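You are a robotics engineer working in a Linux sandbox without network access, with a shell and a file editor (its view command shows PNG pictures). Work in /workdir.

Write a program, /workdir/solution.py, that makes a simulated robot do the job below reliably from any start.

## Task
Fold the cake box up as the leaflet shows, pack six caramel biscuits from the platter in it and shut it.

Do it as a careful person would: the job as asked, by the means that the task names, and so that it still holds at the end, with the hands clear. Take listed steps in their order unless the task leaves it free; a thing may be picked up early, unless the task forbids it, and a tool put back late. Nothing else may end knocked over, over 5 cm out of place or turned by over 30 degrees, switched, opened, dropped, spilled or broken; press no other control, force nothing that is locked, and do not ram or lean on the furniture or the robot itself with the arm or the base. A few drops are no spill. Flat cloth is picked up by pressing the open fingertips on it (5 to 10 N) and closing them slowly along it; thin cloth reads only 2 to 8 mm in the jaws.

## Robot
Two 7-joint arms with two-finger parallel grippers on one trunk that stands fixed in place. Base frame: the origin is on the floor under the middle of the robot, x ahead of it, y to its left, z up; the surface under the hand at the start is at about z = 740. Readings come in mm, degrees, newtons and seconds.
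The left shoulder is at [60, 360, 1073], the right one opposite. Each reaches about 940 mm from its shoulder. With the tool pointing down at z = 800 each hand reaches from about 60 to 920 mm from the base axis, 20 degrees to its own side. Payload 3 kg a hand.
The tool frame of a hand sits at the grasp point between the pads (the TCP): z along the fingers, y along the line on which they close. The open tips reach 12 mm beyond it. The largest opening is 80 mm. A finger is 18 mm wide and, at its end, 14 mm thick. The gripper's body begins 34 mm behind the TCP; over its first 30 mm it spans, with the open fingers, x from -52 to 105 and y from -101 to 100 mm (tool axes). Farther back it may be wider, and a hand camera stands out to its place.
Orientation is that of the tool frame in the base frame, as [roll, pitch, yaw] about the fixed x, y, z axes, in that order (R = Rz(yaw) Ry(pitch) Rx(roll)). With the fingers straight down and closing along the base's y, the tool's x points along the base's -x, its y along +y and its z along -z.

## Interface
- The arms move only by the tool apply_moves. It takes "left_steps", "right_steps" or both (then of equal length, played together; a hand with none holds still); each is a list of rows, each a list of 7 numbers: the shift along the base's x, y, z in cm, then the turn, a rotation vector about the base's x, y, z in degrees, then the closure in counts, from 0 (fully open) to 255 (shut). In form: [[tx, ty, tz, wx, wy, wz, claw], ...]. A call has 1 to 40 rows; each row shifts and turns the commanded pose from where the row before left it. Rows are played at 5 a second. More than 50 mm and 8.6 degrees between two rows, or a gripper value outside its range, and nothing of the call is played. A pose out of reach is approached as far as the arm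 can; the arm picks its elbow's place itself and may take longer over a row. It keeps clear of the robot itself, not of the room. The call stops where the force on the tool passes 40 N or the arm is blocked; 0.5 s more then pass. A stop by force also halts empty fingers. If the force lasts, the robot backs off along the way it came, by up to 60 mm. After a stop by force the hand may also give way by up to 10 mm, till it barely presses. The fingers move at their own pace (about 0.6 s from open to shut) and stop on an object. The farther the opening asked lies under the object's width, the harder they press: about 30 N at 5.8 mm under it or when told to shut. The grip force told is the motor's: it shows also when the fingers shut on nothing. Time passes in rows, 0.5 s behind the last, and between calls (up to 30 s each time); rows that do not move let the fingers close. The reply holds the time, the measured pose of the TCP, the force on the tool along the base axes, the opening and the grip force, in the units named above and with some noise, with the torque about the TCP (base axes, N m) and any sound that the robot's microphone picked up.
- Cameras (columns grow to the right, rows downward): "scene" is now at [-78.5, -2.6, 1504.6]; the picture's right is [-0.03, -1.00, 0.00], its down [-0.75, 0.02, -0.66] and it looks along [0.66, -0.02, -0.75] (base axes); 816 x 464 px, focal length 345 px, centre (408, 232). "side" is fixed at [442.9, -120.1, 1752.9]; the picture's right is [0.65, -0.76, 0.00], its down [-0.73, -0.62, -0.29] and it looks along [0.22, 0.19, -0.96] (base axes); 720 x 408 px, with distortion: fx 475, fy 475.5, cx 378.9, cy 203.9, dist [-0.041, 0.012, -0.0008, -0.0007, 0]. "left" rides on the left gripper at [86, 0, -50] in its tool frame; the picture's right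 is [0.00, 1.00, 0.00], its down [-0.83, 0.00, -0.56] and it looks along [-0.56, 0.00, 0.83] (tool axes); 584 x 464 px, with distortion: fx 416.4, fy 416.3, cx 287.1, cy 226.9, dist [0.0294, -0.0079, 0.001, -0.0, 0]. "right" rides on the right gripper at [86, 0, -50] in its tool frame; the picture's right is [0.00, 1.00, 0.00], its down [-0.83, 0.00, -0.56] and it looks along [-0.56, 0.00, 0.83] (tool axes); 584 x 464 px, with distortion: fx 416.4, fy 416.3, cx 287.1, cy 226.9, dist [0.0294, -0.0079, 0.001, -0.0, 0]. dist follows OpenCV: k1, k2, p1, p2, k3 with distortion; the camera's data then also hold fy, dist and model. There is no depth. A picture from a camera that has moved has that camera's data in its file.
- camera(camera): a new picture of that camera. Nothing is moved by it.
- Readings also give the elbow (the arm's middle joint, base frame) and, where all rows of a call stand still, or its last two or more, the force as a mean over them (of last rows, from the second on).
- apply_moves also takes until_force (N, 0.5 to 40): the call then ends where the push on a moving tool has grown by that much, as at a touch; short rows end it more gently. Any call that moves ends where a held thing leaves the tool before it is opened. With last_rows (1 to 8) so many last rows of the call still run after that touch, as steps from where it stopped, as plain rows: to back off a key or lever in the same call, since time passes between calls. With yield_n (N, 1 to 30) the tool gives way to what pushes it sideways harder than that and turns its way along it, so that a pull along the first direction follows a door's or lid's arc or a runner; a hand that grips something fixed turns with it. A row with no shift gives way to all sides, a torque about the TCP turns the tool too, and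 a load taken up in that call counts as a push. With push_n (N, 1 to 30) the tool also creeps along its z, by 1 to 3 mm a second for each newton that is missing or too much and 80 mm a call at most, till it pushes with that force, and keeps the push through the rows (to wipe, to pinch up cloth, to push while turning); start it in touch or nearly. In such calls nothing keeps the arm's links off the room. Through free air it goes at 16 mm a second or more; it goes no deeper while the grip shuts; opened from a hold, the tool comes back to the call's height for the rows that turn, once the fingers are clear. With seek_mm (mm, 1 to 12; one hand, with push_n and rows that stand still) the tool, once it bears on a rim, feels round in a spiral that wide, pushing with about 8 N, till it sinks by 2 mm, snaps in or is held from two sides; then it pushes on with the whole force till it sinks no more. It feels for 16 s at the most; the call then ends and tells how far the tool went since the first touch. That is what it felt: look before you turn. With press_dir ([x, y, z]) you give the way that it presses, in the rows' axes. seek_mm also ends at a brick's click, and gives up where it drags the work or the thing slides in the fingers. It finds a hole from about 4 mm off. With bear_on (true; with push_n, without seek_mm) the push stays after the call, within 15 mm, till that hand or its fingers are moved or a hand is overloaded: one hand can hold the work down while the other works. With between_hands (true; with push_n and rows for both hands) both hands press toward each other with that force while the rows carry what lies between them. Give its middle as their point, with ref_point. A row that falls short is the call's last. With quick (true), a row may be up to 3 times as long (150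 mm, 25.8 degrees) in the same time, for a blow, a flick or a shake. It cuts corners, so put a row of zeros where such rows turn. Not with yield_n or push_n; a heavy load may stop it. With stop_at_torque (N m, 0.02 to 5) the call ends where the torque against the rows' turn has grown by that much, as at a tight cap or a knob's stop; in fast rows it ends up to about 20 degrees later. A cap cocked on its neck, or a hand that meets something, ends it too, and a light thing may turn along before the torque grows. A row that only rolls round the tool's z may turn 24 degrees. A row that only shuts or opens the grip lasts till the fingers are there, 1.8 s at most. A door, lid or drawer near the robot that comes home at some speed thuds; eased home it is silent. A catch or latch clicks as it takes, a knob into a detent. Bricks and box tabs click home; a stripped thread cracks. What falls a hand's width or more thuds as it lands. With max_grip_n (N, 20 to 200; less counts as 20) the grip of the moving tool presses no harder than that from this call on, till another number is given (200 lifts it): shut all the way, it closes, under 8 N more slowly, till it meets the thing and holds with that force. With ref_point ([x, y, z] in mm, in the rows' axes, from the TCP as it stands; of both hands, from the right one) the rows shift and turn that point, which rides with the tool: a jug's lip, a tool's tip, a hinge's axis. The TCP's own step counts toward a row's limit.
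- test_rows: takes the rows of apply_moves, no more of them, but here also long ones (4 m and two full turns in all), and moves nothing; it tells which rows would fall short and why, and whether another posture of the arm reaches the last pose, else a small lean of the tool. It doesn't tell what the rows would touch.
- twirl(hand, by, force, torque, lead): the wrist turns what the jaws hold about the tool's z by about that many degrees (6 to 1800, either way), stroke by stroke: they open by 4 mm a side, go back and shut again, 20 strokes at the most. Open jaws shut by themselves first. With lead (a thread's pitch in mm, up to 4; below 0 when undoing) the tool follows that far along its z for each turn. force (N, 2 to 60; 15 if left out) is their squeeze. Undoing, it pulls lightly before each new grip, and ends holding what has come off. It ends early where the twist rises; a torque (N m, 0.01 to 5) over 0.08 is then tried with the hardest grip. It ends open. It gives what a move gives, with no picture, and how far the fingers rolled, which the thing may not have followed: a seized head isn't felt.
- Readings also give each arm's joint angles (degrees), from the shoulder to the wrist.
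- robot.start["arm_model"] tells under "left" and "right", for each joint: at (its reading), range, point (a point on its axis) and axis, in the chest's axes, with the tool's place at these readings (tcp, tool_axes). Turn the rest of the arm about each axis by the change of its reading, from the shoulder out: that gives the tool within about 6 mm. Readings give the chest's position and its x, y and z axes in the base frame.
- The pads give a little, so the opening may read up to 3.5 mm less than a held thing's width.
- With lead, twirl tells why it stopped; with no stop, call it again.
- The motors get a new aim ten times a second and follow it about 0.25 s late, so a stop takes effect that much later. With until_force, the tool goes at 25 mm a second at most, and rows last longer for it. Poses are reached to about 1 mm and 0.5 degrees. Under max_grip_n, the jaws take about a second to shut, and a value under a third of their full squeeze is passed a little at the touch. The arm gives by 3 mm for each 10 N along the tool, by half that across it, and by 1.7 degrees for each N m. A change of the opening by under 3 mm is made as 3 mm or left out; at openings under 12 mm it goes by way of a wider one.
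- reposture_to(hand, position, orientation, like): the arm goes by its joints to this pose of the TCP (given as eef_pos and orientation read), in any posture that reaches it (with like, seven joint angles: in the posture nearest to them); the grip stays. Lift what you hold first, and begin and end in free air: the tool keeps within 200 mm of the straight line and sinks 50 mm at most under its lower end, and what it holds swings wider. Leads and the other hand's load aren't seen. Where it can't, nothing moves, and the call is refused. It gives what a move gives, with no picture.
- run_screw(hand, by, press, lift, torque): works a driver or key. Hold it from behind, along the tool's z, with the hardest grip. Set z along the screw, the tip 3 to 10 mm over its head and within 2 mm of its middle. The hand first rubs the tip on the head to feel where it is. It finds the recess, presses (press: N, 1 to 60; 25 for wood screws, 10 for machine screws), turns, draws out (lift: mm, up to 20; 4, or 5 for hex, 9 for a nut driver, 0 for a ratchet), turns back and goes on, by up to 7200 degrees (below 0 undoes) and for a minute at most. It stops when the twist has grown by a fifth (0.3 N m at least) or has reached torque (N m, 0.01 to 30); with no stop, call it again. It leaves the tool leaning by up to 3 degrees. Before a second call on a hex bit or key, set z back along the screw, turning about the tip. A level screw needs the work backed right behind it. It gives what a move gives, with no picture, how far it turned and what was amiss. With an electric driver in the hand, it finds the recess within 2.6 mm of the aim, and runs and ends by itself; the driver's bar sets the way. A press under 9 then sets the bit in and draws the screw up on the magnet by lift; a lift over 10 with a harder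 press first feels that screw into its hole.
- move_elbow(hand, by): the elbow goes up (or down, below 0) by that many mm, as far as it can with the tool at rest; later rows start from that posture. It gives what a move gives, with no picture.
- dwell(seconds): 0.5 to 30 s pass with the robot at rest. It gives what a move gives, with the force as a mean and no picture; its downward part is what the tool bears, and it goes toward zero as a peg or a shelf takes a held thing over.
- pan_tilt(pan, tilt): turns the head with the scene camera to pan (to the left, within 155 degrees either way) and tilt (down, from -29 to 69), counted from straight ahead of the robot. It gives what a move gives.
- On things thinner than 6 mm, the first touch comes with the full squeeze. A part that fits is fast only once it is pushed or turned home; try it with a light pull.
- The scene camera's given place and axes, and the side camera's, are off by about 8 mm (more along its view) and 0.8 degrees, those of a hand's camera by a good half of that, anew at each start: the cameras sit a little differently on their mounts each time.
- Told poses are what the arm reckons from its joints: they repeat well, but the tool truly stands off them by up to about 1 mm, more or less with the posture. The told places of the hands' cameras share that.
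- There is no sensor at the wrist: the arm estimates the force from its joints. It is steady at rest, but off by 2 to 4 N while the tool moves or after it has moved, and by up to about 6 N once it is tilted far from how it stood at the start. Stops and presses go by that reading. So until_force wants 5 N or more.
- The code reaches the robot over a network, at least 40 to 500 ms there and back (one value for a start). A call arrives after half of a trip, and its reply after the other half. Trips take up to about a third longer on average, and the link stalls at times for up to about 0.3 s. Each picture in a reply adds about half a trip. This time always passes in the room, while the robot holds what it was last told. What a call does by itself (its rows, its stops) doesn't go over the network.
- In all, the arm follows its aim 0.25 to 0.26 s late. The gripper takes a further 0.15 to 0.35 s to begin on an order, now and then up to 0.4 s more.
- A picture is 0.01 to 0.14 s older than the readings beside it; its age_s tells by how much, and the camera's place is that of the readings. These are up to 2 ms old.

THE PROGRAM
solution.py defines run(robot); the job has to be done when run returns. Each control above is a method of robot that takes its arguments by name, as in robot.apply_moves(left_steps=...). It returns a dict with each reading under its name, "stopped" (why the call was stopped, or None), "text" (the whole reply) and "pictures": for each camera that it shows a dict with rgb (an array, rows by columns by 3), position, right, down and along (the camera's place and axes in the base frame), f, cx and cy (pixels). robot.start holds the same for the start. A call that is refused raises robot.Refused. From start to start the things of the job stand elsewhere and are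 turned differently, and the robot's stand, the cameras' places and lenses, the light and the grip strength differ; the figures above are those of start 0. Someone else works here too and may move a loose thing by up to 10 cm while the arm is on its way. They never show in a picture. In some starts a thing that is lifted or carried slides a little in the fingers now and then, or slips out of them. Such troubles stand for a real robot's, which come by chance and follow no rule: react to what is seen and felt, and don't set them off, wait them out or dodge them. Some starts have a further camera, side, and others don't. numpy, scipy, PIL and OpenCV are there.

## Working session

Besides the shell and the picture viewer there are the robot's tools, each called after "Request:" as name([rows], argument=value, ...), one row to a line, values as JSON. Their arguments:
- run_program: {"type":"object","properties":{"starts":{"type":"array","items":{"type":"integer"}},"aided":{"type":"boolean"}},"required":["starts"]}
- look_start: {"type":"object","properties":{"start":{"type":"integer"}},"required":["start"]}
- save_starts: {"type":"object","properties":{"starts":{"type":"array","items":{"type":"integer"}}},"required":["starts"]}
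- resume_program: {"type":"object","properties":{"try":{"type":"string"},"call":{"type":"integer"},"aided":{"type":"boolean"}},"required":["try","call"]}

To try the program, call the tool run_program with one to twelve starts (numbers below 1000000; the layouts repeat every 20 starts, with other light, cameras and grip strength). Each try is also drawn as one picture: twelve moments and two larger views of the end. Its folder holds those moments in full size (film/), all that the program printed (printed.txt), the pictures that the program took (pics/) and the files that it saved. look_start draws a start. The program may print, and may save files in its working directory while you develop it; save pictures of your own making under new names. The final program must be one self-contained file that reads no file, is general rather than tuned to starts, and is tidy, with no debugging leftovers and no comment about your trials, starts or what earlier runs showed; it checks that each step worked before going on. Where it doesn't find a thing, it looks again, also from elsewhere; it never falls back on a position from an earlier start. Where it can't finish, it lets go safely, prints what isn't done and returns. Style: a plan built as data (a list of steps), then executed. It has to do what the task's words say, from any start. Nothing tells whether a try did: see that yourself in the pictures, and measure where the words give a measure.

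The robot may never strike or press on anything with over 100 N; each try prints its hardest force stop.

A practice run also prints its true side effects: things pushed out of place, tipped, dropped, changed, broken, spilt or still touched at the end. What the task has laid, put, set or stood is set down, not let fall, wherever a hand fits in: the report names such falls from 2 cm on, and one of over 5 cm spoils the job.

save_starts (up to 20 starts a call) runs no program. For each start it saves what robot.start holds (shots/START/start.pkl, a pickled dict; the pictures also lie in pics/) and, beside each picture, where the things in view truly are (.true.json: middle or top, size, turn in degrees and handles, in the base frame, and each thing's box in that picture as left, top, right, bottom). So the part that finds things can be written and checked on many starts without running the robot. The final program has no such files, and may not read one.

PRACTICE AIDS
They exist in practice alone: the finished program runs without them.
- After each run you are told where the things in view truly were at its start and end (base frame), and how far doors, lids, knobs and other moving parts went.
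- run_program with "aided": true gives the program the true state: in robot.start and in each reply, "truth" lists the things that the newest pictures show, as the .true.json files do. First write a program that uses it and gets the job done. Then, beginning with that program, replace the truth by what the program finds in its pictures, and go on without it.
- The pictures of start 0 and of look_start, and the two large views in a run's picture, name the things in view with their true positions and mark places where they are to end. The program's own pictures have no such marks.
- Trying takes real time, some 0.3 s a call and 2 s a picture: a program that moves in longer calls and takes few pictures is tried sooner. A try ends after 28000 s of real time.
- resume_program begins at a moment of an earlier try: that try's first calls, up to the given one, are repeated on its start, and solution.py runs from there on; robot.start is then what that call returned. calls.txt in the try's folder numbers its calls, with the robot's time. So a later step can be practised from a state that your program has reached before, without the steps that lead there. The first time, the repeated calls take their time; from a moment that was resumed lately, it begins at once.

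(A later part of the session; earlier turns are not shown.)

```bash
cd /workdir; ls; wc -l src/*; cat src/1_geometry.py src/2_arms.py
```

```text
dev
pics
runs
shots
solution.py
src
start0
v
  134 src/1_geometry.py
  235 src/2_arms.py
  106 src/3a_blank.py
  295 src/3b_vision.py
  361 src/4_steps.py
  114 src/5_plan.py
 1245 total
"""Fold a cake box from its flat blank, pack six biscuits in it and shut it.

Lengths are in mm, angles in degrees and forces in N. Hand poses are given in
the box's frame: its origin lies on the table under the middle of the base,
+Y points to the lid and +Z up. "Near" parts lie at -X, "far" parts at +X.

A crease keeps only some 55 % of its greatest bend, so whatever has to stand
by itself is folded far over. The tuck flap is left springy on purpose: it
bears on the front wall and so holds the lid down.
"""
import math
from collections import namedtuple

import cv2
import numpy as np
from scipy.ndimage import map_coordinates
from scipy.spatial.transform import Rotation

HANDS = ("left", "right")
OUTWARD = {"left": 1, "right": -1}
NEAR, FAR = -1, 1
FRONT, BACK = -1, 1
TABLE = 740.0
EX, EY, EZ = np.eye(3)


class Trouble(Exception):
    """A step went wrong: the hands back off and the step may be tried again."""


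# --------------------------------------------------------------------------
# Geometry
# --------------------------------------------------------------------------

TIP = 12.0          # the fingertips reach this far beyond the TCP
FINGER_HALF = 9.0   # half a finger's width
FINGER = 14.5       # a fingertip's thickness

Pose = namedtuple("Pose", "point axes opening")


def sin(angle):
    return math.sin(math.radians(angle))


def cos(angle):
    return math.cos(math.radians(angle))


def bearing(vector):
    return math.degrees(math.atan2(vector[1], vector[0]))


def vec(*values):
    return np.array(values, float)


def unit(vector):
    return vector / np.linalg.norm(vector, axis=-1, keepdims=True)


def turn(rotation_vector):
    return Rotation.from_rotvec(rotation_vector, degrees=True).as_matrix()


def turn_between(old, new):
    return Rotation.from_matrix(new @ old.T).as_rotvec(degrees=True)


def ramp(value, span, outputs):
    return float(np.interp(value, span, outputs))


class Place(namedtuple("Place", "x y yaw")):
    """A frame that lies on the table."""

    @property
    def origin(self):
        return vec(self.x, self.y, TABLE)

    @property
    def axes(self):
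        return turn(self.yaw * EZ)

    def world(self, points):
        return self.origin + np.asarray(points, float) @ self.axes.T

    def local(self, points):
        return (points - self.origin) @ self.axes

    def world_pose(self, pose):
        return Pose(self.world(pose.point), self.axes @ pose.axes, pose.opening)

    def local_pose(self, pose):
        return Pose(self.local(pose.point), self.axes.T @ pose.axes, pose.opening)

    def toward(self, other, share):
        return Place(*(vec(*self) + share * (vec(*other) - vec(*self))))


def aim(spin, *leans):
    """Tool axes: fingers down, the camera at bearing 180 + spin, then leant.

    Each lean is a level vector: the hand leans that way by its length."""
    axes = turn(spin * EZ) @ np.diag([-1.0, 1.0, -1.0])
    for lean in leans:
        axes = turn(np.cross(EZ, lean)) @ axes
    return axes


def tip_corners(axes, opening):
    """The corners of the fingertips, from the middle between them."""
    return np.array([[x, sign * (opening / 2 + y), 0] for x in (-FINGER_HALF, FINGER_HALF)
                     for sign in (-1, 1) for y in (0, FINGER)]) @ axes.T


def at(point, axes, opening=0.0, spot=(0, 0)):
    """The pose that puts a spot (tool x, y) of the fingertips' plane on a point."""
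    return Pose(vec(*point) - axes @ vec(*spot, TIP), axes, opening)


def standing(x, y, z, axes, opening=0.0):
    """The pose over x, y whose lowest fingertip corner is at height z."""
    return at((x, y, z - tip_corners(axes, opening)[:, 2].min()), axes, opening)


def shift(pose, by=0.0, opening=None):
    return Pose(pose.point + by, pose.axes, pose.opening if opening is None else opening)


def raised(pose, height):
    return shift(pose, max(0.0, height - pose.point[2]) * EZ)


# --------------------------------------------------------------------------
# The arms
# --------------------------------------------------------------------------

def angle_about(axis, old, new):
    """The turns about an axis that take vectors to others."""
    along = (old @ axis) * (new @ axis)
    return np.degrees(np.arctan2(np.cross(old, new) @ axis, (old * new).sum(-1) - along))


def two_turns(outer, inner, old, new, branch):
    """The turns about two square axes that take vectors to others (NaN if none)."""
    a, b = (new @ outer)[..., None], (old @ inner)[..., None]
    rest = (new * new).sum(-1, keepdims=True) - a * a - b * b
    middle = a * outer + b * inner + branch * np.sqrt(np.where(rest > 0, rest, np.nan)) * np.cross(outer, inner)
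    return angle_about(outer, middle, new), angle_about(inner, old, middle)


class Arm:
    """Kinematics of one arm, used to choose where its elbow goes."""

    def __init__(self, start, hand):
        model = start["arm_model"][hand]
        chest = np.array(start["chest axes"]).T
        self.outward = OUTWARD[hand]
        self.zero, self.range = vec(*model["at"]), np.array(model["range"], float)
        self.points = np.array(model["point"]) @ chest.T + start["chest position"]
        self.axes = unit(np.array(model["axis"]) @ chest.T)
        self.tcp = chest @ model["tcp"] + start["chest position"]
        self.tool = chest @ np.array(model["tool_axes"]).T
        self.shoulder = self.points[0]

    def spin(self, joint, angles):
        return Rotation.from_rotvec(np.nan_to_num(angles)[:, None] * self.axes[joint], degrees=True)

    def postures(self, pose):
        """Joint readings that reach a pose, and how far out each has its elbow."""
        shoulder, elbow, wrist, flange = self.points[[0, 3, 4, 6]]
        axes = self.axes
        roll = np.arange(*self.range[6], 1.0) - self.zero[6]
        tool = Rotation.from_matrix(pose.axes @ self.tool.T)
        hand = tool * self.spin(6, -roll)
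        reach = pose.point + tool.apply(flange - self.tcp) + hand.apply(wrist - flange) - shoulder
        fore, upper = wrist - elbow, shoulder - elbow
        cosine = (fore @ fore + upper @ upper - (reach * reach).sum(1)) / (2 * math.sqrt((fore @ fore) * (upper @ upper)))
        bent = angle_about(axes[3], fore, upper)
        bend = bent - np.sign(bent) * np.degrees(np.arccos(np.where(np.abs(cosine) < 1, cosine, np.nan)))
        to_shoulder = self.spin(3, -bend).apply(upper) - fore
        line = unit(reach)
        left = unit(np.cross(EZ, line))
        found, swivels = [], []
        for wrist_branch in (-1, 1):
            q5, q6 = two_turns(axes[4], axes[5], hand.inv().apply(-reach), to_shoulder, wrist_branch)
            arm = hand * (self.spin(3, bend) * self.spin(4, q5) * self.spin(5, q6)).inv()
            out = arm.apply(-upper)
            swivel = np.arctan2(self.outward * (out * left).sum(1), (out * np.cross(line, left)).sum(1))
            for shoulder_branch in (-1, 1):
                q1, q2 = two_turns(axes[0], axes[1], axes[2], arm.apply(axes[2]), shoulder_branch)
                rest = (self.spin(0, q1) * self.spin(1, q2)).inv() * arm
                q3 = angle_about(axes[2], axes[3], rest.apply(axes[3]))
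                found.append(np.column_stack([q1, q2, q3, bend, q5, q6, roll]) + self.zero)
                swivels.append(np.degrees(swivel))
        low, high = self.range.T
        joints = (np.vstack(found) - low) % 360 + low
        valid = (joints < high).all(1)
        return joints[valid], np.concatenate(swivels)[valid]

    def posture(self, pose, elbow):
        """An easy posture for a pose, with the elbow about so many degrees out."""
        joints, swivels = self.postures(pose)
        if not len(joints):
            raise Trouble("a pose is out of reach")
        room = np.minimum(joints - self.range[:, 0], self.range[:, 1] - joints)
        cost = (np.abs(swivels - elbow) + 2 * np.maximum(0, 18 - room).sum(1)
                + 0.1 * np.abs(joints[:, [2, 4]]).sum(1) + 30 * (joints[:, 1] < 0))
        return joints[cost.argmin()]


class Hands:
    """Moves both hands through poses that are given in `frame`."""

    CRUISE = 165.0

    def __init__(self, robot):
        self.robot = robot
        self.readings = robot.start
        self.arms = {hand: Arm(robot.start, hand) for hand in HANDS}
        self.frame = Place(0.0, 0.0, 0.0)
        self.aims = {hand: self.measured(hand, min(80.0, self.width(hand))) for hand in HANDS}
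        self.clicks = 0
        self.last_flown = "right"

    def width(self, hand):
        return self.readings[hand + "_width"]

    def force(self, hand):
        return vec(*self.readings[hand + "_contact_force"])

    def measured(self, hand, opening):
        axes = Rotation.from_euler("xyz", self.readings[hand + "_orientation"], degrees=True).as_matrix()
        return Pose(vec(*self.readings[hand + "_eef_pos"]), axes, opening)

    def here(self, hand):
        return self.frame.local_pose(self.aims[hand])

    def call(self, control, **arguments):
        try:
            self.readings = getattr(self.robot, control)(**arguments)
        except self.robot.Refused as refusal:
            raise Trouble(f"a move was refused: {refusal}") from refusal
        self.clicks += self.readings["text"].count("click")
        if self.readings["stopped"]:
            self.give_up_aims(HANDS, f"a move was stopped: {self.readings['stopped']}")

    def give_up_aims(self, hands, why):
        for hand in hands:
            self.aims[hand] = self.measured(hand, self.aims[hand].opening)
        raise Trouble(why)

    def go(self, pace=40.0, rest=0, grip=None, touch=None, **paths):
        """Move hands together, each to a pose or along a list of them.

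        A row is at most `pace` long; `rest` rows without motion follow."""
        paths = {hand: [path] if isinstance(path, Pose) else path for hand, path in paths.items()}
        aims = dict(self.aims)
        rows = {hand: [] for hand in paths}
        for index in range(max(map(len, paths.values()))):
            goals = {hand: self.frame.world_pose(path[min(index, len(path) - 1)]) for hand, path in paths.items()}
            moves = {hand: (goal.point - aims[hand].point, turn_between(aims[hand].axes, goal.axes))
                     for hand, goal in goals.items()}
            count = max(1, *(math.ceil(max(np.linalg.norm(way) / pace, np.linalg.norm(twist) / 8.0))
                             for way, twist in moves.values()))
            for hand, (way, twist) in moves.items():
                for opening in np.linspace(aims[hand].opening, goals[hand].opening, count + 1)[1:]:
                    rows[hand].append(vec(*(way / count / 10), *(twist / count), 255 * (1 - opening / 80)).tolist())
            aims.update(goals)
        for steps in rows.values():
            steps += [[0.0] * 6 + steps[-1][6:]] * rest
        options = {name: value for name, value in (("max_grip_n", grip), ("until_force", touch)) if value}
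        for hand in paths:
            self.aims[hand] = shift(self.aims[hand], opening=aims[hand].opening)
        for first in range(0, max(map(len, rows.values())), 40):
            self.call("apply_moves", **{hand + "_steps": steps[first:first + 40] for hand, steps in rows.items()}, **options)
        self.aims = aims
        for hand in paths:
            miss = np.linalg.norm(self.measured(hand, 0).point - aims[hand].point)
            if miss > 5 + 0.6 * np.linalg.norm(self.force(hand)):
                self.give_up_aims([hand], f"the {hand} hand fell short by {miss:.0f} mm")

    def wait(self, seconds):
        if seconds:
            self.call("dwell", seconds=seconds)

    def fly(self, hand, pose, elbow=25.0):
        """Rise, then go by the joints to the cruising height over a pose."""
        if self.here(hand).point[2] < self.CRUISE - 10:
            self.go(**{hand: raised(self.here(hand), self.CRUISE)})
        goal = self.frame.world_pose(raised(pose, self.CRUISE))
        if np.linalg.norm([goal.point - self.aims[hand].point, turn_between(self.aims[hand].axes, goal.axes)]) > 4:
            self.call("reposture_to", hand=hand, position=goal.point.tolist(),
                      orientation=Rotation.from_matrix(goal.axes).as_euler("xyz", degrees=True).tolist(),
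                      like=self.arms[hand].posture(goal, elbow).tolist())
            self.aims[hand], self.last_flown = self.measured(hand, self.aims[hand].opening), hand
        if abs(self.aims[hand].opening - pose.opening) > 1:
            self.jaws(hand, pose.opening)

    def pose_both(self, poses):
        """Fly both hands to poses of the room, first the one that went in last; else the other way round."""
        first, second = sorted(HANDS, key=lambda hand: hand != self.last_flown)
        try:
            self.fly(first, self.frame.local_pose(poses[first]))
        except Trouble as trouble:
            print(f"the {first} hand has to wait: {trouble}")
            first, second = second, first
            self.fly(first, self.frame.local_pose(poses[first]))
        self.fly(second, self.frame.local_pose(poses[second]))

    def park(self):
        self.pose_both({hand: Pose(vec(450, 40 + 500 * side, TABLE + 260), aim(0), 80.0) for hand, side in OUTWARD.items()})

    def reach(self, hand, pose):
        self.fly(hand, pose)
        self.go(**{hand: pose})

    def jaws(self, hand, opening, grip=None):
        self.go(rest=3, grip=grip, **{hand: shift(self.here(hand), opening=opening)})

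    def feel(self, hand, pose):
        """Come down slowly to a pose; a touch just short of it counts as being there."""
        try:
            self.go(pace=2.5, touch=12, **{hand: pose})
        except Trouble:
            if np.linalg.norm(self.here(hand).point - pose.point) > 7:
                raise

    def pressing(self, hand, pose, depth):
        """An aim so far under a pose on the card that the hand bears on it without creeping."""
        home = unit((self.frame.local(self.arms[hand].shoulder) - pose.point) * [1, 1, 0])
        return shift(pose, depth * (home / 3 - EZ))

    def press(self, hand, pose, force):
        """Bear on the card at a pose with about the given force."""
        unloaded, depth = self.force(hand)[2], force / 3
        for _ in range(4):
            self.go(pace=4, rest=1, **{hand: self.pressing(hand, pose, depth)})
            lack = force - (self.force(hand)[2] - unloaded)
            if abs(lack) < 2.5:
                return
            depth += np.clip(lack / 2.4, -3, 5)
        if lack > force / 2:
            raise Trouble("the card was not felt under the hand")

    def carry(self, hands, places, pace=15.0):
        """Take the frame through some places, and these hands along with it."""
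        held = {hand: self.here(hand) for hand in hands}
        self.go(pace=pace, **{hand: [self.frame.local_pose(place.world_pose(pose)) for place in places]
                              for hand, pose in held.items()})
        self.frame = places[-1]

    def back_off(self):
        """Let go, draw the fingers out along themselves and lift both hands."""
        for hand in sorted(HANDS, key=lambda hand: self.readings[hand + "_gripper_force"]):
            pose = self.here(hand)
            if pose.point[2] > self.CRUISE - 10:
                continue
            try:
                if self.readings[hand + "_gripper_force"] > 5 and self.width(hand) > 1.5:
                    self.jaws(hand, self.width(hand) + 12)
                out = shift(self.here(hand), -60 * pose.axes[:, 2])
                self.go(pace=15, **{hand: [out, raised(out, self.CRUISE)]})
            except Trouble as trouble:
                print(f"while backing off: {trouble}")
```

```bash
cd /workdir; cat src/3a_blank.py src/3b_vision.py
```

```text
# --------------------------------------------------------------------------
# The blank
# --------------------------------------------------------------------------

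CARD = 3.0          # thickness
HINGE = CARD / 2    # height of the creases while the blank lies flat
SIDE = 89.4         # X of the side walls' creases
WALL = 94.6         # Y of the front and back walls' creases
HEIGHT = 51.0       # of the lid's crease once the back wall stands
LID = 177.4         # the lid's length
LID_SIDE = 84.5     # X of the wings' creases
LID_END = 321.5     # Y of the tuck flap's crease in the flat blank
PLATTER = 8.0       # height of the platter's top
BISCUIT_RIM = 17.0  # of a biscuit's upper rim

# A panel is convex. It points `out` from its parent, and its crease lies `crease` mm out that way.
Panel = namedtuple("Panel", "parent out crease outline")


def cut_panels():
    def strip(half, first, last, last_half=None):
        return vec((-half, first), (half, first), (last_half or half, last), (-(last_half or half), last))

    panels = {
        "base": Panel(None, EY, 0, strip(SIDE, -WALL, WALL)),
        "front wall": Panel("base", -EY, WALL, strip(90, -WALL, -143.4)),
        "wall top": Panel("front wall", -EY, 143.4, strip(86, -143.4, -150.4)),
        "inner wall": Panel("wall top", -EY, 150.4, strip(86, -150.4, -196.9, 83)),
        "back wall": Panel("base", EY, WALL, strip(88.5, WALL, LID_END - LID)),
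        "lid": Panel("back wall", EY, LID_END - LID, strip(85.5, LID_END - LID, LID_END)),
        "tuck flap": Panel("lid", EY, LID_END, strip(79.3, LID_END, 361.9, 67.9)),
    }
    wall = vec((SIDE, -91), (137.3, -91), (137.3, 91), (SIDE, 91))
    wing = vec((LID_SIDE, 149.5), (98, 154.5), (108, 165), (117, 178.5), (124.8, 194), (124.8, 299.2), (LID_SIDE, 314.6))
    for side, name in ((NEAR, "near"), (FAR, "far")):
        panels[name + " side"] = Panel("base", side * EX, SIDE, wall * (side, 1))
        panels[name + " wing"] = Panel("lid", side * EX, LID_SIDE, wing * (side, 1))
        panels[name + " tab"] = Panel("inner wall", -EY, 196.9, strip(17, -196.9, -199.8) + (side * 49, 0))
        for end, ear, tip in ((FRONT, " front ear", 150.9), (BACK, " back ear", 146.6)):
            outline = vec((91.5, 91), (135.5, 91), (135.5, tip - 20), (125.5, tip), (91.5, tip))
            panels[name + ear] = Panel(name + " side", end * EY, 91, outline * (side, end))
    return panels


def survey_panels(panels, spacing=6.0):
    """The planes that bound each panel, and points on its rim (panel, place, way along, way out)."""
    faces, rim = [], []
    for index, panel in enumerate(panels.values()):
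        corners = np.column_stack([panel.outline, np.full(len(panel.outline), HINGE)])
        planes = [(*EZ, CARD), (*-EZ, 0)]
        for first, last in zip(corners, np.roll(corners, -1, 0)):
            along, count = unit(last - first), max(1, round(np.linalg.norm(last - first) / spacing))
            out = np.cross(along, EZ) * np.sign(np.cross(along, EZ) @ (first - corners.mean(0)))
            planes.append((*out, out @ first))
            rim += [(index, *(first + (last - first) * (step + 0.5) / count), *along, *out) for step in range(count)]
        faces.append((planes * 2)[:9])
    return np.array(faces), np.array(rim)


def in_tray(points):
    return (np.abs(points) < (SIDE, WALL)).all(-1)


class Box:
    """The panels of the box, at some place and with their creases at some angles."""

    PANELS = cut_panels()
    NAMES = list(PANELS)
    CREASES = [name for name in NAMES[1:] if not name.endswith("tab")]
    faces, rim = survey_panels(PANELS)
    owners = rim[:, 0].astype(int)
    hinges = np.array([panel.out * panel.crease + HINGE * EZ for panel in PANELS.values()])
    axles = np.array([np.cross(panel.out, EZ) for panel in PANELS.values()])

    def __init__(self, place, folds):
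        self.place, self.folds = Place(*place), dict(folds)
        self.axes = turn(self.axles * vec(*(folds.get(name, 0) for name in self.NAMES))[:, None])
        self.origins = self.hinges - np.einsum("pij,pj->pi", self.axes, self.hinges)
        self.axes[0], self.origins[0] = self.place.axes, self.place.origin
        for index, name in enumerate(self.NAMES[1:], 1):
            parent = self.NAMES.index(self.PANELS[name].parent)
            self.origins[index] = self.origins[parent] + self.axes[parent] @ self.origins[index]
            self.axes[index] = self.axes[parent] @ self.axes[index]
        self.points = self.origins[self.owners] + self.turned(self.rim[:, 1:4])

    def turned(self, vectors):
        return np.einsum("nij,nj->ni", self.axes[self.owners], vectors)

    def depth(self, eye, points):
        """How far beyond each point its ray from the eye first meets the card (inf if never)."""
        normals = np.einsum("pij,pkj->pki", self.axes, self.faces[..., :3])
        room = self.faces[..., 3] - np.einsum("pki,pi->pk", normals, eye - self.origins)
        closing = (normals @ unit(points - eye).T + 1e-9).astype(np.float32)
        length = room[..., None].astype(np.float32) / closing
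        enter, leave = np.where(closing < 0, length, 0).max(1), np.where(closing > 0, length, np.inf).min(1)
        return np.where(enter < leave, enter, np.inf).min(0) - np.linalg.norm(points - eye, axis=1)

    def edges(self, eye):
        """The panels' rims as the eye sees them: points, outward ways, and the gap to what lies behind."""
        out = unit(np.cross(self.turned(self.rim[:, 4:7]), self.points - eye))
        out *= np.sign((out * self.turned(self.rim[:, 7:])).sum(1))[:, None]
        normals = self.axes[self.owners, :, 2]
        points = self.points + normals * (CARD / 2 * np.sign((normals * out).sum(1)))[:, None]
        return points, out, np.minimum(self.depth(eye, points + 0.7 * out), self.depth(eye, points + 4 * out))


# --------------------------------------------------------------------------
# Seeing
# --------------------------------------------------------------------------

CAMERAS = (*HANDS, "scene")


class Shot:
    """A picture. Its layers are looked up at points of the room, and are NaN where it shows nothing."""

    def __init__(self, picture, camera, opening=None, blue=None):
        self.camera = camera
        self.told_eye = vec(*picture["position"])
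        self.told_axes = np.column_stack([picture[name] for name in ("right", "down", "along")])
        self.focal, self.centre = vec(picture["f"], picture.get("fy", picture["f"])), vec(picture["cx"], picture["cy"])
        self.lens = picture.get("dist", np.zeros(5))
        self.mount(np.zeros(6))
        logs = np.log(cv2.GaussianBlur(np.asarray(picture["rgb"], np.float32), (0, 0), 0.8) + 5)
        if opening is not None:
            rows, columns = np.indices(logs.shape[:2])
            logs[(rows > self.centre[1] + 112) & (np.abs(columns - self.centre[0]) > 2.1 * opening - 18)] = np.nan
        warmth = logs[..., 0] - logs[..., 2]
        self.blue = np.nanpercentile(warmth, 4) if blue is None else blue
        self.light, self.warmth = logs[..., :2].mean(2), warmth - self.blue      # warmth: 0 on the table, 0.8 on card
        self.card = np.clip((self.warmth - 0.65) / 0.15, -1, 1)

    def mount(self, error):
        """Allow for the camera's sitting off its told place, by a shift and a turn in its own axes."""
        self.eye, self.axes = self.told_eye + self.told_axes @ error[:3], self.told_axes @ turn(error[3:])

    def pixel_size(self, points):
        return np.abs((points - self.eye) @ self.axes[:, 2]) / self.focal[0]

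    def pixels(self, points):
        x, y, z = np.moveaxis((points - self.eye) @ self.axes, -1, 0)
        x, y = (np.clip(value / np.maximum(z, 1), -2, 2) for value in (x, y))
        (k1, k2, p1, p2, k3), r2 = self.lens, x * x + y * y
        gain = 1 + r2 * (k1 + r2 * (k2 + r2 * k3)) + 2 * (p1 * y + p2 * x)
        return np.stack([x * gain + p2 * r2, y * gain + p1 * r2], -1) * self.focal + self.centre

    def look(self, layer, points):
        columns, rows = np.moveaxis(self.pixels(points), -1, 0)
        return map_coordinates(layer, [rows, columns], order=1, cval=np.nan)

    def across(self, layer, points, out, offsets):
        """A layer's profiles across edges, at offsets given in pixels."""
        steps = out * self.pixel_size(points)[:, None]
        return self.look(layer, points[:, None] + steps[:, None] * np.asarray(offsets, float)[:, None])


def table_grid(centre, half, step, height=0.0):
    span = np.arange(-half, half + 0.01, step)
    return vec(*centre[:2], TABLE + height) + span[:, None, None] * EX + span[None, :, None] * EY


def search_box(shots, box, reach, yaws):
    """The box's likeliest place within reach: card inside its outline, and none outside."""
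    step, half = 5.0, 450
    plans = [np.nan_to_num(shot.look(shot.card, table_grid(box.place, half + reach, step))).astype(np.float32)
             for shot in shots]
    best = (-np.inf, None)
    for yaw in box.place.yaw + yaws:
        score, turned = 0, Box(box.place._replace(yaw=yaw), box.folds)
        for shot, plan in zip(shots, plans):
            points, out, gap = turned.edges(shot.eye)
            stencil = np.zeros((round(2 * half / step) + 1,) * 2, np.float32)
            for offset in (-14, -6, 6, 14):
                rays = (points + offset * out)[np.isinf(gap)] - shot.eye
                cells = shot.eye + rays * (TABLE - shot.eye[2]) / np.minimum(rays[:, 2:], -1) - box.place.origin
                cells = np.round((cells[:, :2] + half) / step).astype(int)
                np.add.at(stencil, tuple(cells[((cells >= 0) & (cells < len(stencil))).all(1)].T), -np.sign(offset))
            score = score + cv2.matchTemplate(plan, stencil, cv2.TM_CCORR)
        if score.max() > best[0]:
            x, y = step * vec(*np.unravel_index(score.argmax(), score.shape)) - reach + box.place[:2]
            best = (score.max(), Box((x, y, yaw), box.folds))
    return best[1]


def match_outline(shot, box, reach):
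    """Where the box's outline really runs: for each of its points in view, how many pixels farther out."""
    points, out, gap = box.edges(shot.eye)
    offsets = np.arange(-reach - 2, reach + 2.1, 0.5)
    profiles = shot.across(shot.warmth, points, out, offsets)
    seen = np.flatnonzero(np.isinf(gap) & np.isfinite(profiles).all(1))
    profiles = np.minimum(profiles[seen], 0.95)
    falls = (profiles[:, :-8] - profiles[:, 8:]) * (profiles[:, :-8] > 0.6)
    peak = falls.max(1, keepdims=True, initial=0)
    near_peak = np.abs(np.arange(falls.shape[1]) - falls.argmax(1)[:, None]) <= 4
    weights = np.maximum(0, falls - 0.7 * peak) * near_peak + 1e-9
    found = np.where(peak[:, 0] > 0.15, weights @ offsets[4:-4] / weights.sum(1), np.nan)
    return seen, points[seen], out[seen], found


def fit_box(shots, box, mounts, loose=(), calibrate=False):
    """Refine the box's place, some of its folds and, on request, the cameras' mounts.

    Also tells what share of its outline was found where it belongs."""
    def unpack(values):
        if calibrate:
            mounts.update(zip(CAMERAS, values[-18:].reshape(3, 6)))
        for shot in shots:
            shot.mount(mounts[shot.camera])
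        return Box(values[:3], {**box.folds, **dict(zip(loose, values[3:]))})

    def misfit(values):
        points = unpack(values).points
        return np.concatenate([((points[seen] + lift - shot.eye) @ shot.axes * planes).sum(1)
                               for shot, (seen, lift, planes) in zip(shots, matches)])

    prior = vec(*box.place, *(box.folds[name] for name in loose), *[0] * 18 * calibrate)
    spread = vec(30, 30, 10, *[5] * len(loose), *[6, 6, 6, 0.6, 0.6, 0.6] * 3 * calibrate)
    values = prior.copy()
    for reach in (16, 10, 5, 3):
        now, matches = unpack(values), []
        for shot in shots:
            seen, points, out, found = match_outline(shot, now, reach)
            size = shot.pixel_size(points)
            rays = unit(points + out * (found * size)[:, None] - shot.eye)
            planes = (out - rays * (rays * out).sum(1)[:, None]) / size[:, None] @ shot.axes
            matches.append([part[np.isfinite(found)] for part in (seen, points - now.points[seen], planes)])
        errors = misfit(values)
        slopes = np.column_stack([(misfit(values + 0.01 * nudge) - errors) / 0.01 for nudge in np.eye(len(values))])
        change = np.zeros(len(values))
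        for _ in range(6):
            weights = 0.25 / (1 + ((errors + slopes @ change) / (reach / 3)) ** 2)
            change = -np.linalg.solve(slopes.T * weights @ slopes + np.diag(spread ** -2),
                                      slopes.T * weights @ errors + (values - prior) / spread ** 2)
        values = values + change
    box = unpack(values)
    found = np.concatenate([match_outline(shot, box, 4)[3] for shot in shots])
    return box, (np.abs(found) < 2).sum() / max(len(found), 60)


def support(shots, box):
    """How well the pictures bear out the edges that the box would show."""
    total = 0.0
    for shot in shots:
        points, out, gap = box.edges(shot.eye)
        shown = gap > 5
        inside, outside = shot.across(shot.card, points[shown], out[shown], (-4, 3)).T
        contrast = np.ptp(shot.across(shot.light, points[shown], out[shown], (-3, -1.5, 0, 1.5)), axis=1)
        edge = np.where(np.isinf(gap[shown]), (1 - outside) / 2, np.minimum(1, contrast / 0.3))
        total += np.where(inside > -0.5, edge - 0.5, -1)[np.isfinite(inside + outside + contrast)].sum()
    return total


def scan_fold(shots, box, name):
    """The box with one crease at another angle, if the pictures clearly bear that out better."""
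    others = [Box(box.place, {**box.folds, name: angle}) for angle in np.arange(0, 121, 2.0)]
    return max([box, *others], key=lambda other: support(shots, other) + 6 * (other is box))


def find_biscuits(shot, centre, reach, bottom):
    """The middles of the pale discs that lie at some height, the clearest first."""
    step, margin = 1.5, 21
    grid = table_grid(centre, reach + margin * step, step, bottom + BISCUIT_RIM)
    light, warmth = shot.look(shot.light, grid), shot.look(shot.warmth, grid)

    def ring(layer, radius):
        for angle in range(0, 360, 10):
            row, column = (margin + round(radius * part(angle) / step) for part in (cos, sin))
            yield layer[row:row + len(layer) - 2 * margin, column:column + len(layer) - 2 * margin]

    rims = [np.nan_to_num(np.clip((inner - outer) / 0.3, -1, 1)) for inner, outer in zip(ring(light, 19), ring(light, 25))]
    creamy = np.mean([np.abs(inner - 0.7) < 0.35 for inner in ring(warmth, 12)], 0)
    score = cv2.GaussianBlur(np.mean(rims, 0) * creamy, (0, 0), 1)
    peaks = (score == cv2.dilate(score, np.ones((35, 35)))) & (score > 0.62)
    return grid[margin:-margin, margin:-margin][peaks][np.argsort(-score[peaks])]


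def find_table_edge(shots):
    """A frame on the line where the blue top begins, ahead of the robot; its X points across the table."""
    xs, ys, found = np.arange(280, 540, 0.5), np.arange(-400, 800, 10.0), []
    for shot in shots:
        warmth = shot.look(shot.warmth, TABLE * EZ + xs[:, None] * EX + ys[:, None, None] * EY)
        falls = np.nan_to_num((warmth[:, :-8] - warmth[:, 8:]) * (warmth[:, 8:] < 0.2))
        found += [(xs[row.argmax() + 4], y) for row, y in zip(falls, ys) if row.max() > 0.2]
    x, y = np.reshape(found, (-1, 2)).T
    lines = [np.abs(x - x0 - slope * (y - y0)) < 2 for x0, y0 in found for slope in np.linspace(-0.1, 0.1, 41)]
    on_line = max(lines, key=np.sum, default=[])
    if np.sum(on_line) < 25:
        raise Trouble("the table's edge was not found")
    slope, offset = np.polyfit(y[on_line], x[on_line], 1)
    return Place(offset, 0.0, -bearing((1, slope)))


class Eyes:
    """Keeps track of the table's edge, the box and the biscuits."""

    def __init__(self, robot, hands):
        self.robot, self.hands = robot, hands
        self.mounts = {camera: np.zeros(6) for camera in CAMERAS}
        self.blues = {}
        self.table = self.box = None
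        self.packed = np.zeros((0, 2))

    def shot(self, camera, close_up=False):
        """A new picture. A close-up may show no table, so it keeps the colours of the one before."""
        picture = self.robot.camera(camera=camera)["pictures"][camera]
        opening = self.hands.width(camera) if camera in HANDS else None
        shot = Shot(picture, camera, opening, self.blues[camera] if close_up else None)
        shot.mount(self.mounts[camera])
        self.blues[camera] = shot.blue
        return shot

    def settle_on(self, box):
        self.box, self.hands.frame = box, box.place

    def seek(self):
        """Look for the box all over the table, with the arms out of the way."""
        folds = self.box.folds if self.box else dict.fromkeys(Box.NAMES, 0.0)
        self.hands.park()
        for pan in (None, 0, 25, -25):
            if pan is not None:
                self.hands.call("pan_tilt", pan=pan, tilt=45)
            shots = [self.shot("scene")]
            box = search_box(shots, Box((600, 100, 0), folds), 400, np.arange(-180, 180, 4.0))
            box, share = fit_box(shots, box, self.mounts)
            if share > 0.45:
                self.settle_on(box)
                return shots[0]
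        raise Trouble("the box was not found")

    def face_box(self):
        """Pictures of the box from the left and from the right."""
        place = self.hands.frame
        centre = place.world((0, ramp(abs(place.yaw), [30, 90], [60, 170]), 220))
        self.hands.pose_both({hand: Pose(centre + 205 * side * EY, aim(-90 * side), 80.0) for hand, side in OUTWARD.items()})
        return [self.shot(hand) for hand in HANDS]

    def calibrate(self):
        """Find the flat blank and the table's edge, and from several views how the cameras really sit."""
        shots = [self.seek()]
        middle = vec(420, self.box.place.world((0, 75, 0))[1], TABLE + 230)
        self.hands.pose_both({hand: Pose(middle + 175 * side * EY, aim(0), 80.0) for hand, side in OUTWARD.items()})
        shots += [self.shot(hand) for hand in HANDS] + self.face_box()
        box = search_box(shots[1:], self.box, 60, np.arange(-6, 7, 2.0))
        box, share = fit_box(shots, box, self.mounts, calibrate=True)
        if share < 0.8:
            self.mounts = {camera: np.zeros(6) for camera in CAMERAS}
            raise Trouble("the views of the blank do not agree")
        self.table = find_table_edge(shots[1:])
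        self.settle_on(box)

    def survey(self, expected):
        """Measure the box anew; some of its creases are expected to have come to new angles."""
        shots = self.face_box()
        box = search_box(shots, Box(self.hands.frame, {**self.box.folds, **expected}), 120, np.arange(-21, 22, 3.0))
        for names in (expected, Box.CREASES):
            box = fit_box(shots, box, self.mounts)[0]
            for name in names:
                box = scan_fold(shots, box, name)
            box, share = fit_box(shots, box, self.mounts, [name for name in Box.CREASES if box.folds[name] or name == "back wall"])
            if share > 0.8:
                break
        if share < 0.55:
            raise Trouble("the box is not where it was left")
        self.settle_on(box)
        found = box.place.local(find_biscuits(shots[1], box.place, 110, CARD))[:, :2]
        self.packed = found[in_tray(found)]

    def confirm(self, cameras):
        """See that nobody has moved the box while the hands were on their way."""
        shots = [self.shot(camera, close_up=True) for camera in cameras]
        other = fit_box(shots, search_box(shots, self.box, 120, np.arange(-21, 22, 3.0)), self.mounts)[0]
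        moved = np.abs(other.points - self.box.points).max() > 8
        if moved and support(shots, other) > support(shots, self.box) + 15:
            self.hands.frame = other.place
            raise Trouble("the box has been moved")

    def loose_biscuits(self):
        """Where biscuits lie outside the tray; if none is seen, the table is looked over from elsewhere."""
        place = self.box.place
        for y in (None, -480, -300, -120):
            if y is not None:
                self.hands.fly("right", place.local_pose(Pose(vec(self.table.x + 130, y, TABLE + 260), aim(0), 80.0)))
            for camera in ("scene",) if y is None else ("scene", "right"):
                found = place.local(find_biscuits(self.shot(camera), (self.table.x + 250, -150), 400, PLATTER))[:, :2]
                if not in_tray(found).all():
                    return found[~in_tray(found)]
        raise Trouble("no further biscuit was found")

    def biscuit_below(self, guess):
        """The middle of a biscuit's underside, from the right hand's camera just over it."""
        place, shot = self.box.place, self.shot("right", close_up=True)
        centre = place.world((*guess, 0))
        around = centre + 30 * np.array([(cos(angle), sin(angle), 0) for angle in range(0, 360, 10)])
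        on_table = np.mean(shot.look(shot.warmth, around) < 0.35) > 0.35
        bottom = CARD if in_tray(guess) else 0 if on_table else PLATTER
        found = place.local(find_biscuits(shot, centre, 24, bottom))
        if not len(found):
            raise Trouble("the biscuit is not where it was seen")
        return vec(*found[0, :2], bottom)
```

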